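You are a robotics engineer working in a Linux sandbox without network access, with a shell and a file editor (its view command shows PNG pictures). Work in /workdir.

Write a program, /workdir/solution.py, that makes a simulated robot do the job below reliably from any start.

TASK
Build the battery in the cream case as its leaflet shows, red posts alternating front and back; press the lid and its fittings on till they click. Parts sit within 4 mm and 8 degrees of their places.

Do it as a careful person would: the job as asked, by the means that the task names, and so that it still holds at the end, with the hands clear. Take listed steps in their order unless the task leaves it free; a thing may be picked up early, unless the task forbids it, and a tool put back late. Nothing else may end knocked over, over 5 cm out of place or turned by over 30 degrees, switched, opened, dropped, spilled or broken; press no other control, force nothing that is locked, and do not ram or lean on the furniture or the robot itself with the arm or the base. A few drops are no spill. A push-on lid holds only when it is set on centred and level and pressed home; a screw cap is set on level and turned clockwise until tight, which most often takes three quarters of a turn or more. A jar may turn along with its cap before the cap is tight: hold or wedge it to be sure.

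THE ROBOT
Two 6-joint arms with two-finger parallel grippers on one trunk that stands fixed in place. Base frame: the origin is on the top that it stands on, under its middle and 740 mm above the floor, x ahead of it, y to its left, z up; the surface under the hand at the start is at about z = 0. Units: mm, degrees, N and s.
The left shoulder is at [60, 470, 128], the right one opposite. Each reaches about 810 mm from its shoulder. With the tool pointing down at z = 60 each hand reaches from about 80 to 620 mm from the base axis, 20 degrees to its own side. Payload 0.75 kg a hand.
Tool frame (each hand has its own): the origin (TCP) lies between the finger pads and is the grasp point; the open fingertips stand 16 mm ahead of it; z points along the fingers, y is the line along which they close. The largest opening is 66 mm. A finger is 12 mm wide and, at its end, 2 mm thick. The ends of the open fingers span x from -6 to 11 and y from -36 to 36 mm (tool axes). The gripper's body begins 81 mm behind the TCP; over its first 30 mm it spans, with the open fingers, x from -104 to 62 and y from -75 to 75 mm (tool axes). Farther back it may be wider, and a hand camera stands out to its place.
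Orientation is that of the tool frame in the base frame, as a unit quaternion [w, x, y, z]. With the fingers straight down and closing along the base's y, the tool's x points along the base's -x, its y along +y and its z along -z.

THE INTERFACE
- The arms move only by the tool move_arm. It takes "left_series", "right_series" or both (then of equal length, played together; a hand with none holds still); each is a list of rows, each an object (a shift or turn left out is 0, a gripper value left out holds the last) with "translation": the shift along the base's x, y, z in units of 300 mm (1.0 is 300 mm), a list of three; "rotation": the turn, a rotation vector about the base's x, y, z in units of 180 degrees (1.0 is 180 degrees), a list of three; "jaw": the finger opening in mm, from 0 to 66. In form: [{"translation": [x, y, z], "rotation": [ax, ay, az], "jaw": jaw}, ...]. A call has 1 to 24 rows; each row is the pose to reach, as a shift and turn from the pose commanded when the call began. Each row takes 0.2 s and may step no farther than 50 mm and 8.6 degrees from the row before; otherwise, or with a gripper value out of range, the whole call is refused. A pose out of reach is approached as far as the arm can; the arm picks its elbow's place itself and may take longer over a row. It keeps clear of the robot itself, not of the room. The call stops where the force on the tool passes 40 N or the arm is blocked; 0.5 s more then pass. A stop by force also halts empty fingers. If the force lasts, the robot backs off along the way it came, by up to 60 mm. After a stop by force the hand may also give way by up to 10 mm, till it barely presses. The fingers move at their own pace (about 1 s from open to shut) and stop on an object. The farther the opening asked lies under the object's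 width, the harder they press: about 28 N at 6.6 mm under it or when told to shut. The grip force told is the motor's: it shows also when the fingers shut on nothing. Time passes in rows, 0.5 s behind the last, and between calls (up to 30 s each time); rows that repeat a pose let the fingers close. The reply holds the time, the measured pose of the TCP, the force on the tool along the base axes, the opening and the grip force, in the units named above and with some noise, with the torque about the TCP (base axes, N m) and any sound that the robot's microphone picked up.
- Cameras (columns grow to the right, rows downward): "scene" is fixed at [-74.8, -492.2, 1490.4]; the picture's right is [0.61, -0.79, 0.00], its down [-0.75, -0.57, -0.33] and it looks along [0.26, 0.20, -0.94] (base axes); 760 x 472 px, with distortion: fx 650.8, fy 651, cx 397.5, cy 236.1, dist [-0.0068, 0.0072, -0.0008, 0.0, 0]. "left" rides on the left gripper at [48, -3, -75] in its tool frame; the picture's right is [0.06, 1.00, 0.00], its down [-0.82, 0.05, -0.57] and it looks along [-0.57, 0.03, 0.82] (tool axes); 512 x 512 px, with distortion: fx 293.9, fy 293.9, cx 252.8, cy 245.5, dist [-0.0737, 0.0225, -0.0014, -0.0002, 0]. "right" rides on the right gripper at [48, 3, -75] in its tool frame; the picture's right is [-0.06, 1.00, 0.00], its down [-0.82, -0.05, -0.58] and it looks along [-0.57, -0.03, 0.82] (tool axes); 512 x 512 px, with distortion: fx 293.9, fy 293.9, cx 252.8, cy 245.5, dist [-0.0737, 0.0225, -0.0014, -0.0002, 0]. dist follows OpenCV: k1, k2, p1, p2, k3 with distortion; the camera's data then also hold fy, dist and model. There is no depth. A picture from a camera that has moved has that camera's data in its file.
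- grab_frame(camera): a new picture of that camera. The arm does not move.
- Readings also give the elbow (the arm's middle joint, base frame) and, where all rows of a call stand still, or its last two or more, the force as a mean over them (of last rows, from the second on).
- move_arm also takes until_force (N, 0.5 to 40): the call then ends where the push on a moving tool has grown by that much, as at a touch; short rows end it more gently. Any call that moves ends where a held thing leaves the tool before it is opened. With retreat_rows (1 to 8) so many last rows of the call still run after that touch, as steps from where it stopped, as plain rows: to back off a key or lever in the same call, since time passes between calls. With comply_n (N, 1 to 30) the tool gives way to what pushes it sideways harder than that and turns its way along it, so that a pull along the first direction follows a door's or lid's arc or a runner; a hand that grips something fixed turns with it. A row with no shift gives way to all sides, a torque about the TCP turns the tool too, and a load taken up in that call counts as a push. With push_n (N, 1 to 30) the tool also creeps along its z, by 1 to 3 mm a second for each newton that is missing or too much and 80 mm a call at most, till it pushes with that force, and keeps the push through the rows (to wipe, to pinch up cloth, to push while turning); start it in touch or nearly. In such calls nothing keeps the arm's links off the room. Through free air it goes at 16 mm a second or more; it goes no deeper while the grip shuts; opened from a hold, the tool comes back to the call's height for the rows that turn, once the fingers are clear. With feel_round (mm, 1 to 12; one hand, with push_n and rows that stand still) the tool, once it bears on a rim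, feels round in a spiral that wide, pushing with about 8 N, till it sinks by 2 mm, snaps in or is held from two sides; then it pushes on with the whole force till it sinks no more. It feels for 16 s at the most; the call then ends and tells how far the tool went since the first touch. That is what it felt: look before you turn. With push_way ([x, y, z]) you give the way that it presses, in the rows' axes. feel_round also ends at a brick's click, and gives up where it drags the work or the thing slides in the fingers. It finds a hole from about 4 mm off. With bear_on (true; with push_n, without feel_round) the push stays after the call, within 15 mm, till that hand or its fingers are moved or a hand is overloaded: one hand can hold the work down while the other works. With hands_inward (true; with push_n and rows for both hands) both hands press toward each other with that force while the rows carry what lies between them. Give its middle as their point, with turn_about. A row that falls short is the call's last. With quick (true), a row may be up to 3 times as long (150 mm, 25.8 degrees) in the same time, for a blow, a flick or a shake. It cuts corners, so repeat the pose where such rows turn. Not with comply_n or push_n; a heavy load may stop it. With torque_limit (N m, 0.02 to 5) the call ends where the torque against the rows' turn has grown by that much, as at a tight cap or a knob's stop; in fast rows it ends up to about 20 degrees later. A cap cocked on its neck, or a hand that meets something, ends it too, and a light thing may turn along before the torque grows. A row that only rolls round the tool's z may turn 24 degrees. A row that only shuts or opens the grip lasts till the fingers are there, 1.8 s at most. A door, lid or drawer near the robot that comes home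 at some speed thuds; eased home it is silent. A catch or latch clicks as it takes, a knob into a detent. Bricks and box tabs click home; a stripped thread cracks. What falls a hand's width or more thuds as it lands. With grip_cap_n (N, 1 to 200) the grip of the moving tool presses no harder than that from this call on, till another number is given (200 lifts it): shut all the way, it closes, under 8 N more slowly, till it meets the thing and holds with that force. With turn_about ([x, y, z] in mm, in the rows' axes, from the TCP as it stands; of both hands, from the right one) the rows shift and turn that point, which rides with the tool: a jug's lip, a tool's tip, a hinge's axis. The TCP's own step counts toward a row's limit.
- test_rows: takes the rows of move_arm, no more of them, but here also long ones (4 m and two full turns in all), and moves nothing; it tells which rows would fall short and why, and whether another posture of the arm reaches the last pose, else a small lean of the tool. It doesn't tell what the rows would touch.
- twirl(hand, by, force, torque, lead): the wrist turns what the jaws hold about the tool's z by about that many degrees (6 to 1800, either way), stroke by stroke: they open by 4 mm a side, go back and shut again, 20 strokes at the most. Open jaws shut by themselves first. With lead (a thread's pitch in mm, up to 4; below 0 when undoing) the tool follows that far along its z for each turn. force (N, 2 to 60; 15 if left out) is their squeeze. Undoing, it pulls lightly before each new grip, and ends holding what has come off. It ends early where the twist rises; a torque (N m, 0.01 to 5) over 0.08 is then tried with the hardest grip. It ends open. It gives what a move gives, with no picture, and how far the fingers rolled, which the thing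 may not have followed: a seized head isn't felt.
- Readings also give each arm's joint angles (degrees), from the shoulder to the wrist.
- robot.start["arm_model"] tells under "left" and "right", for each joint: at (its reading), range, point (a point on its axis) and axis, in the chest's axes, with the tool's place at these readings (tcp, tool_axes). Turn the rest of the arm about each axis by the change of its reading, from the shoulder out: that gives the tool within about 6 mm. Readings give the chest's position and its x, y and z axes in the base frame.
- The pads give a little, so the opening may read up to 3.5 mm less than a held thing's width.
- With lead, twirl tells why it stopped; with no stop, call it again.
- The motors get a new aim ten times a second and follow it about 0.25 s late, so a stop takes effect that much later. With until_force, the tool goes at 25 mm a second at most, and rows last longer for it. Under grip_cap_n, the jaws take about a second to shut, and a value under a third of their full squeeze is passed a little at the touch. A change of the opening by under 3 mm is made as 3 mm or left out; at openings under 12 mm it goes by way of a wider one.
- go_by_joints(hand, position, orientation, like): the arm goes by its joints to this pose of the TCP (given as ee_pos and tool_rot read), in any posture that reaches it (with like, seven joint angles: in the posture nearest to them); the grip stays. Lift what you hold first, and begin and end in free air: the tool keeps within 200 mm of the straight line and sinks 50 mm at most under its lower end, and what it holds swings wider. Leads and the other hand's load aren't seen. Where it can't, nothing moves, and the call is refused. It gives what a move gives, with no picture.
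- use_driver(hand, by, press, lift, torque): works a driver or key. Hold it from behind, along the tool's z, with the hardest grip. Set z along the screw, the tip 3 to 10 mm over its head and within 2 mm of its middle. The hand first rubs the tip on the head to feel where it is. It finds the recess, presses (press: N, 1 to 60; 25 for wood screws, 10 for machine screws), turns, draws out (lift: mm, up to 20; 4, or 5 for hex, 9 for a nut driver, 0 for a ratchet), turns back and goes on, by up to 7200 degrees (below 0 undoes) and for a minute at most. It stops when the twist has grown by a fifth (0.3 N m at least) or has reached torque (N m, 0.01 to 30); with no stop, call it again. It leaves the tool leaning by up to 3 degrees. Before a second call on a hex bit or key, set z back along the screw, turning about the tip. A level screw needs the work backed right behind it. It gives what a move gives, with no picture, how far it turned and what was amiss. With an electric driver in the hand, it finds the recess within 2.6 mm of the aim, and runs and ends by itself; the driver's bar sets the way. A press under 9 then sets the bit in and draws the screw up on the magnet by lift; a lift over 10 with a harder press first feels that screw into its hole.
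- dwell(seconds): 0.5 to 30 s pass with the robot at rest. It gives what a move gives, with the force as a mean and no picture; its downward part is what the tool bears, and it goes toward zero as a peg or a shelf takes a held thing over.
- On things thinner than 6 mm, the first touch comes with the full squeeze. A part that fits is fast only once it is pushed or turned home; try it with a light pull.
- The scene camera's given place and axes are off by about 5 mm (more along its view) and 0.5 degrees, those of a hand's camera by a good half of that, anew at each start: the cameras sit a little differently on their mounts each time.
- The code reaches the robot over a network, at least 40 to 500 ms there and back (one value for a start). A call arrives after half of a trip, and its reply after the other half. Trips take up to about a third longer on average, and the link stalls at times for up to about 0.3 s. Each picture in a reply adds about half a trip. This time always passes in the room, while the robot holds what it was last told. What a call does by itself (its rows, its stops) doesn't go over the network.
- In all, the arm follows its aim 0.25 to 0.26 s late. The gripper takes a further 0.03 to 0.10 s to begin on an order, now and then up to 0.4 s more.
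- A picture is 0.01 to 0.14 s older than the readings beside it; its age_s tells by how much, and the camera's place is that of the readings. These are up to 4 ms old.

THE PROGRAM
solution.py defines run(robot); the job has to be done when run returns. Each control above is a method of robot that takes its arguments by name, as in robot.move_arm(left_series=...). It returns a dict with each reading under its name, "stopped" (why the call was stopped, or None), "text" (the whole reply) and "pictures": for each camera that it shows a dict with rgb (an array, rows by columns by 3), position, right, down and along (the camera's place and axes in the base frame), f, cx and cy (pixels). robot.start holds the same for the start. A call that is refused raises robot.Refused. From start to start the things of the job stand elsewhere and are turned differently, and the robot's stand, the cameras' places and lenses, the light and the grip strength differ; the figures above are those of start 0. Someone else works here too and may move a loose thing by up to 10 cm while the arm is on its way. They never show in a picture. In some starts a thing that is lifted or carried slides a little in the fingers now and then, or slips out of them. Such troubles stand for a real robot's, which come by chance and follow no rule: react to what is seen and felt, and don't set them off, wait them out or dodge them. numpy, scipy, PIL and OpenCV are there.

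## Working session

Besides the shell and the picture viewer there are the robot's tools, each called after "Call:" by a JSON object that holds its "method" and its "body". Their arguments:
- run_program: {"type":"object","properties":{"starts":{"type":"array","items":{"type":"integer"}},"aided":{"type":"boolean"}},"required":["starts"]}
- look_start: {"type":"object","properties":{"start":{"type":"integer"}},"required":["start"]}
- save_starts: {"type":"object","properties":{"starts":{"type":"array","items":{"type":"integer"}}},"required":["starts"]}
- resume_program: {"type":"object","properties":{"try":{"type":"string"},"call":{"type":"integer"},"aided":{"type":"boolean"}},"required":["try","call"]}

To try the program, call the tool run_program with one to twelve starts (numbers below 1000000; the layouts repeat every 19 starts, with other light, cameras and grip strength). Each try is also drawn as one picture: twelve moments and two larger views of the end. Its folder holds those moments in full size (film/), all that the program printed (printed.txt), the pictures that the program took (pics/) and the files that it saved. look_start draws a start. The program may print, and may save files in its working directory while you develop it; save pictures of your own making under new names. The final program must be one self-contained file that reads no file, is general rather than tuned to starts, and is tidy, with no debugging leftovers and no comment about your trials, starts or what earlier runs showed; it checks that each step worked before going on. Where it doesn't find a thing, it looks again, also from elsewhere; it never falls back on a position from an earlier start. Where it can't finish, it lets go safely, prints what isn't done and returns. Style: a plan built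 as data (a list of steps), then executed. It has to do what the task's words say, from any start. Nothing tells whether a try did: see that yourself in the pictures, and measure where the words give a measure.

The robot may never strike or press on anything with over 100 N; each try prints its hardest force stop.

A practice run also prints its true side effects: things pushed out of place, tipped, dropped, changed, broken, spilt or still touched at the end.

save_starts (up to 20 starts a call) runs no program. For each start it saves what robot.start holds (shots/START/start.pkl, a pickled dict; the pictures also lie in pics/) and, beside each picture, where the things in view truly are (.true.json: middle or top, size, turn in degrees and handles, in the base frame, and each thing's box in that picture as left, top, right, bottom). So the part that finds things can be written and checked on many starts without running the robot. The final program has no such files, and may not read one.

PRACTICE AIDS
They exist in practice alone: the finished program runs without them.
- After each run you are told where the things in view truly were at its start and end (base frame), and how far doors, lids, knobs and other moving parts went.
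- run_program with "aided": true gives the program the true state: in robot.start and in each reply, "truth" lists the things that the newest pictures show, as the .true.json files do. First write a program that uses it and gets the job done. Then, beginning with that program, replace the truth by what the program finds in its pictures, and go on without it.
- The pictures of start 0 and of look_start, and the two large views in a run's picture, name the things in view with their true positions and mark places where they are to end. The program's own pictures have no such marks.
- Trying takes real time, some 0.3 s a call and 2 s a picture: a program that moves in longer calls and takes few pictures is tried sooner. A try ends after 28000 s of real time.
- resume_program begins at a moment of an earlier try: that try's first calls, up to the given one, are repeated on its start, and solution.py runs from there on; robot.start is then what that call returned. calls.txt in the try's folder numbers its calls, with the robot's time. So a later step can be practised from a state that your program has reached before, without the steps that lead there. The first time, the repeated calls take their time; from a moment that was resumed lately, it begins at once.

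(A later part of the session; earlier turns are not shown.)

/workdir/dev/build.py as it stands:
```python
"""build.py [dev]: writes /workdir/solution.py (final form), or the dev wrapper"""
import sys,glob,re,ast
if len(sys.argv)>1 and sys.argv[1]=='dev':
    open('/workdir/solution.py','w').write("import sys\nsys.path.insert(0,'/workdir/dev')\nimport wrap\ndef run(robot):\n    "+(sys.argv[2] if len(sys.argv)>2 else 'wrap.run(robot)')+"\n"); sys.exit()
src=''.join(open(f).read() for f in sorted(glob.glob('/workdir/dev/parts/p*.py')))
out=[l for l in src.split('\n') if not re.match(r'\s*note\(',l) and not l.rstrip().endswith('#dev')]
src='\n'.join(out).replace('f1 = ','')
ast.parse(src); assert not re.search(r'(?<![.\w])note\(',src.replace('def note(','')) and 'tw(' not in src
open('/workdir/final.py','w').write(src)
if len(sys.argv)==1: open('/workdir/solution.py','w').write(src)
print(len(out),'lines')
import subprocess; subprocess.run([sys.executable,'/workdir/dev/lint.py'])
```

Call:
{"method": "run_program", "body": {"starts": [83,99]}}

```text
start 83: the program ran to its end; ended at 1453 s after 968 calls; force stops 0; side effects: none; picture: runs/041_start83/film.png
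truly, at the start (base frame, mm): empty battery case middle [273.0, -110.0, 46.0], turned -90.0 degrees; plate pack middle [140.0, -15.0, 52.0], turned 67.0 degrees; plate pack middle [98.0, 78.0, 52.0], turned -103.0 degrees; plate pack middle [188.0, -236.0, 52.0], turned -109.0 degrees; plate pack middle [458.0, 180.0, 52.0], turned 26.0 degrees; plate pack middle [123.0, 247.0, 52.0], turned 125.0 degrees; plate pack middle [355.0, -112.0, 52.0], turned 175.0 degrees; cell link middle [25.0, -336.0, 5.0], turned 40.0 degrees; cell link middle [133.0, -81.0, 5.0], turned -150.0 degrees; cell link middle [487.0, -331.0, 5.0], turned 123.0 degrees; cell link middle [397.0, -424.0, 5.0], turned 168.0 degrees; cell link middle [345.0, -371.0, 5.0], turned -133.0 degrees; terminal pillar middle [305.0, -438.0, 20.0], turned -120.0 degrees; terminal pillar middle [293.0, -280.0, 20.0], turned -165.0 degrees; blue battery lid middle [447.0, -106.0, 20.0], turned -89.0 degrees; yellow vent strip middle [189.0, -120.0, 10.0], turned 101.0 degrees
truly, at the end (base frame, mm): empty battery case middle [274.0, -109.0, 46.0], turned -90.0 degrees; plate pack middle [273.0, -94.0, 57.0], turned -90.0 degrees; plate pack middle [275.0, -67.0, 57.0], turned 90.0 degrees; plate pack middle [274.0, -39.0, 57.0], turned -90.0 degrees; plate pack middle [274.0, -178.0, 57.0], turned 90.0 degrees; cell link middle [297.0, -163.0, 98.0], turned -89.0 degrees; blue battery lid middle [274.0, -109.0, 108.0], turned -90.0 degrees; yellow vent strip middle [283.0, -67.0, 129.0], turned 90.0 degrees; yellow vent strip middle [283.0, -151.0, 129.0], turned -90.0 degrees; green charge eye middle [248.0, -123.0, 127.0], turned -147.0 degrees; red post cap middle [252.0, -39.0, 127.0],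 turned 146.0 degrees; black post cap middle [252.0, -179.0, 127.0], turned -120.0 degrees; refilled battery middle [298.0, 480.0, 58.0], turned -90.0 degrees; red terminal boot middle [343.0, 350.0, 15.0], turned -90.0 degrees; brass thumb nut middle [284.0, 350.0, 6.0], turned -90.0 degrees; black terminal boot middle [343.0, 294.0, 15.0], turned -90.0 degrees
The battery is built.

start 99: the program ran to its end; ended at 1453 s after 980 calls; force stops 0; side effects: none; picture: runs/041_start99/film.png
truly, at the start (base frame, mm): empty battery case middle [242.0, -108.0, 46.0], turned 93.0 degrees; plate pack middle [240.0, 232.0, 52.0], turned -95.0 degrees; plate pack middle [180.0, 176.0, 56.0], turned 114.0 degrees; plate pack middle [464.0, 109.0, 52.0], turned -5.0 degrees; plate pack middle [509.0, 209.0, 52.0], turned 59.0 degrees; plate pack middle [154.0, 29.0, 52.0], turned -44.0 degrees; plate pack middle [371.0, 60.0, 60.0], turned -90.0 degrees; cell link middle [125.0, -64.0, 5.0], turned 79.0 degrees; cell link middle [87.0, -160.0, 5.0], turned 63.0 degrees; cell link middle [393.0, -543.0, 5.0], turned 119.0 degrees; cell link middle [333.0, -497.0, 5.0], turned -27.0 degrees; cell link middle [64.0, -345.0, 5.0], turned 42.0 degrees; terminal pillar middle [185.0, -369.0, 20.0], turned -127.0 degrees; terminal pillar middle [116.0, -360.0, 20.0], turned 177.0 degrees; blue battery lid middle [393.0, -108.0, 20.0], turned -63.0 degrees; yellow vent strip middle [318.0, -257.0, 10.0], turned 175.0 degrees
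truly, at the end (base frame, mm): empty battery case middle [244.0, -107.0, 46.0], turned 93.0 degrees; plate pack middle [242.0, -93.0, 57.0], turned -87.0 degrees; plate pack middle [242.0, -64.0, 57.0], turned 93.0 degrees; plate pack middle [247.0, -148.0, 57.0], turned -87.0 degrees; plate pack middle [239.0, -37.0, 57.0], turned -86.0 degrees; plate pack middle [249.0, -177.0, 57.0], turned 93.0 degrees; plate pack middle [245.0, -120.0, 57.0], turned 93.0 degrees; cell link middle [268.0, -132.0, 98.0], turned 93.0 degrees; cell link middle [221.0, -108.0, 98.0], turned 93.0 degrees; cell link middle [226.0, -163.0, 98.0], turned -87.0 degrees; cell link middle [264.0, -78.0, 98.0], turned 93.0 degrees; terminal pillar middle [270.0, -176.0, 113.0], turned 115.0 degrees; terminal pillar middle [262.0, -35.0, 113.0], turned 89.0 degrees; blue battery lid middle [244.0, -107.0, 108.0], turned 93.0 degrees; yellow vent strip middle [237.0, -149.0, 129.0], turned 93.0 degrees; yellow vent strip middle [233.0, -65.0, 129.0], turned -87.0 degrees
The battery is built.
```

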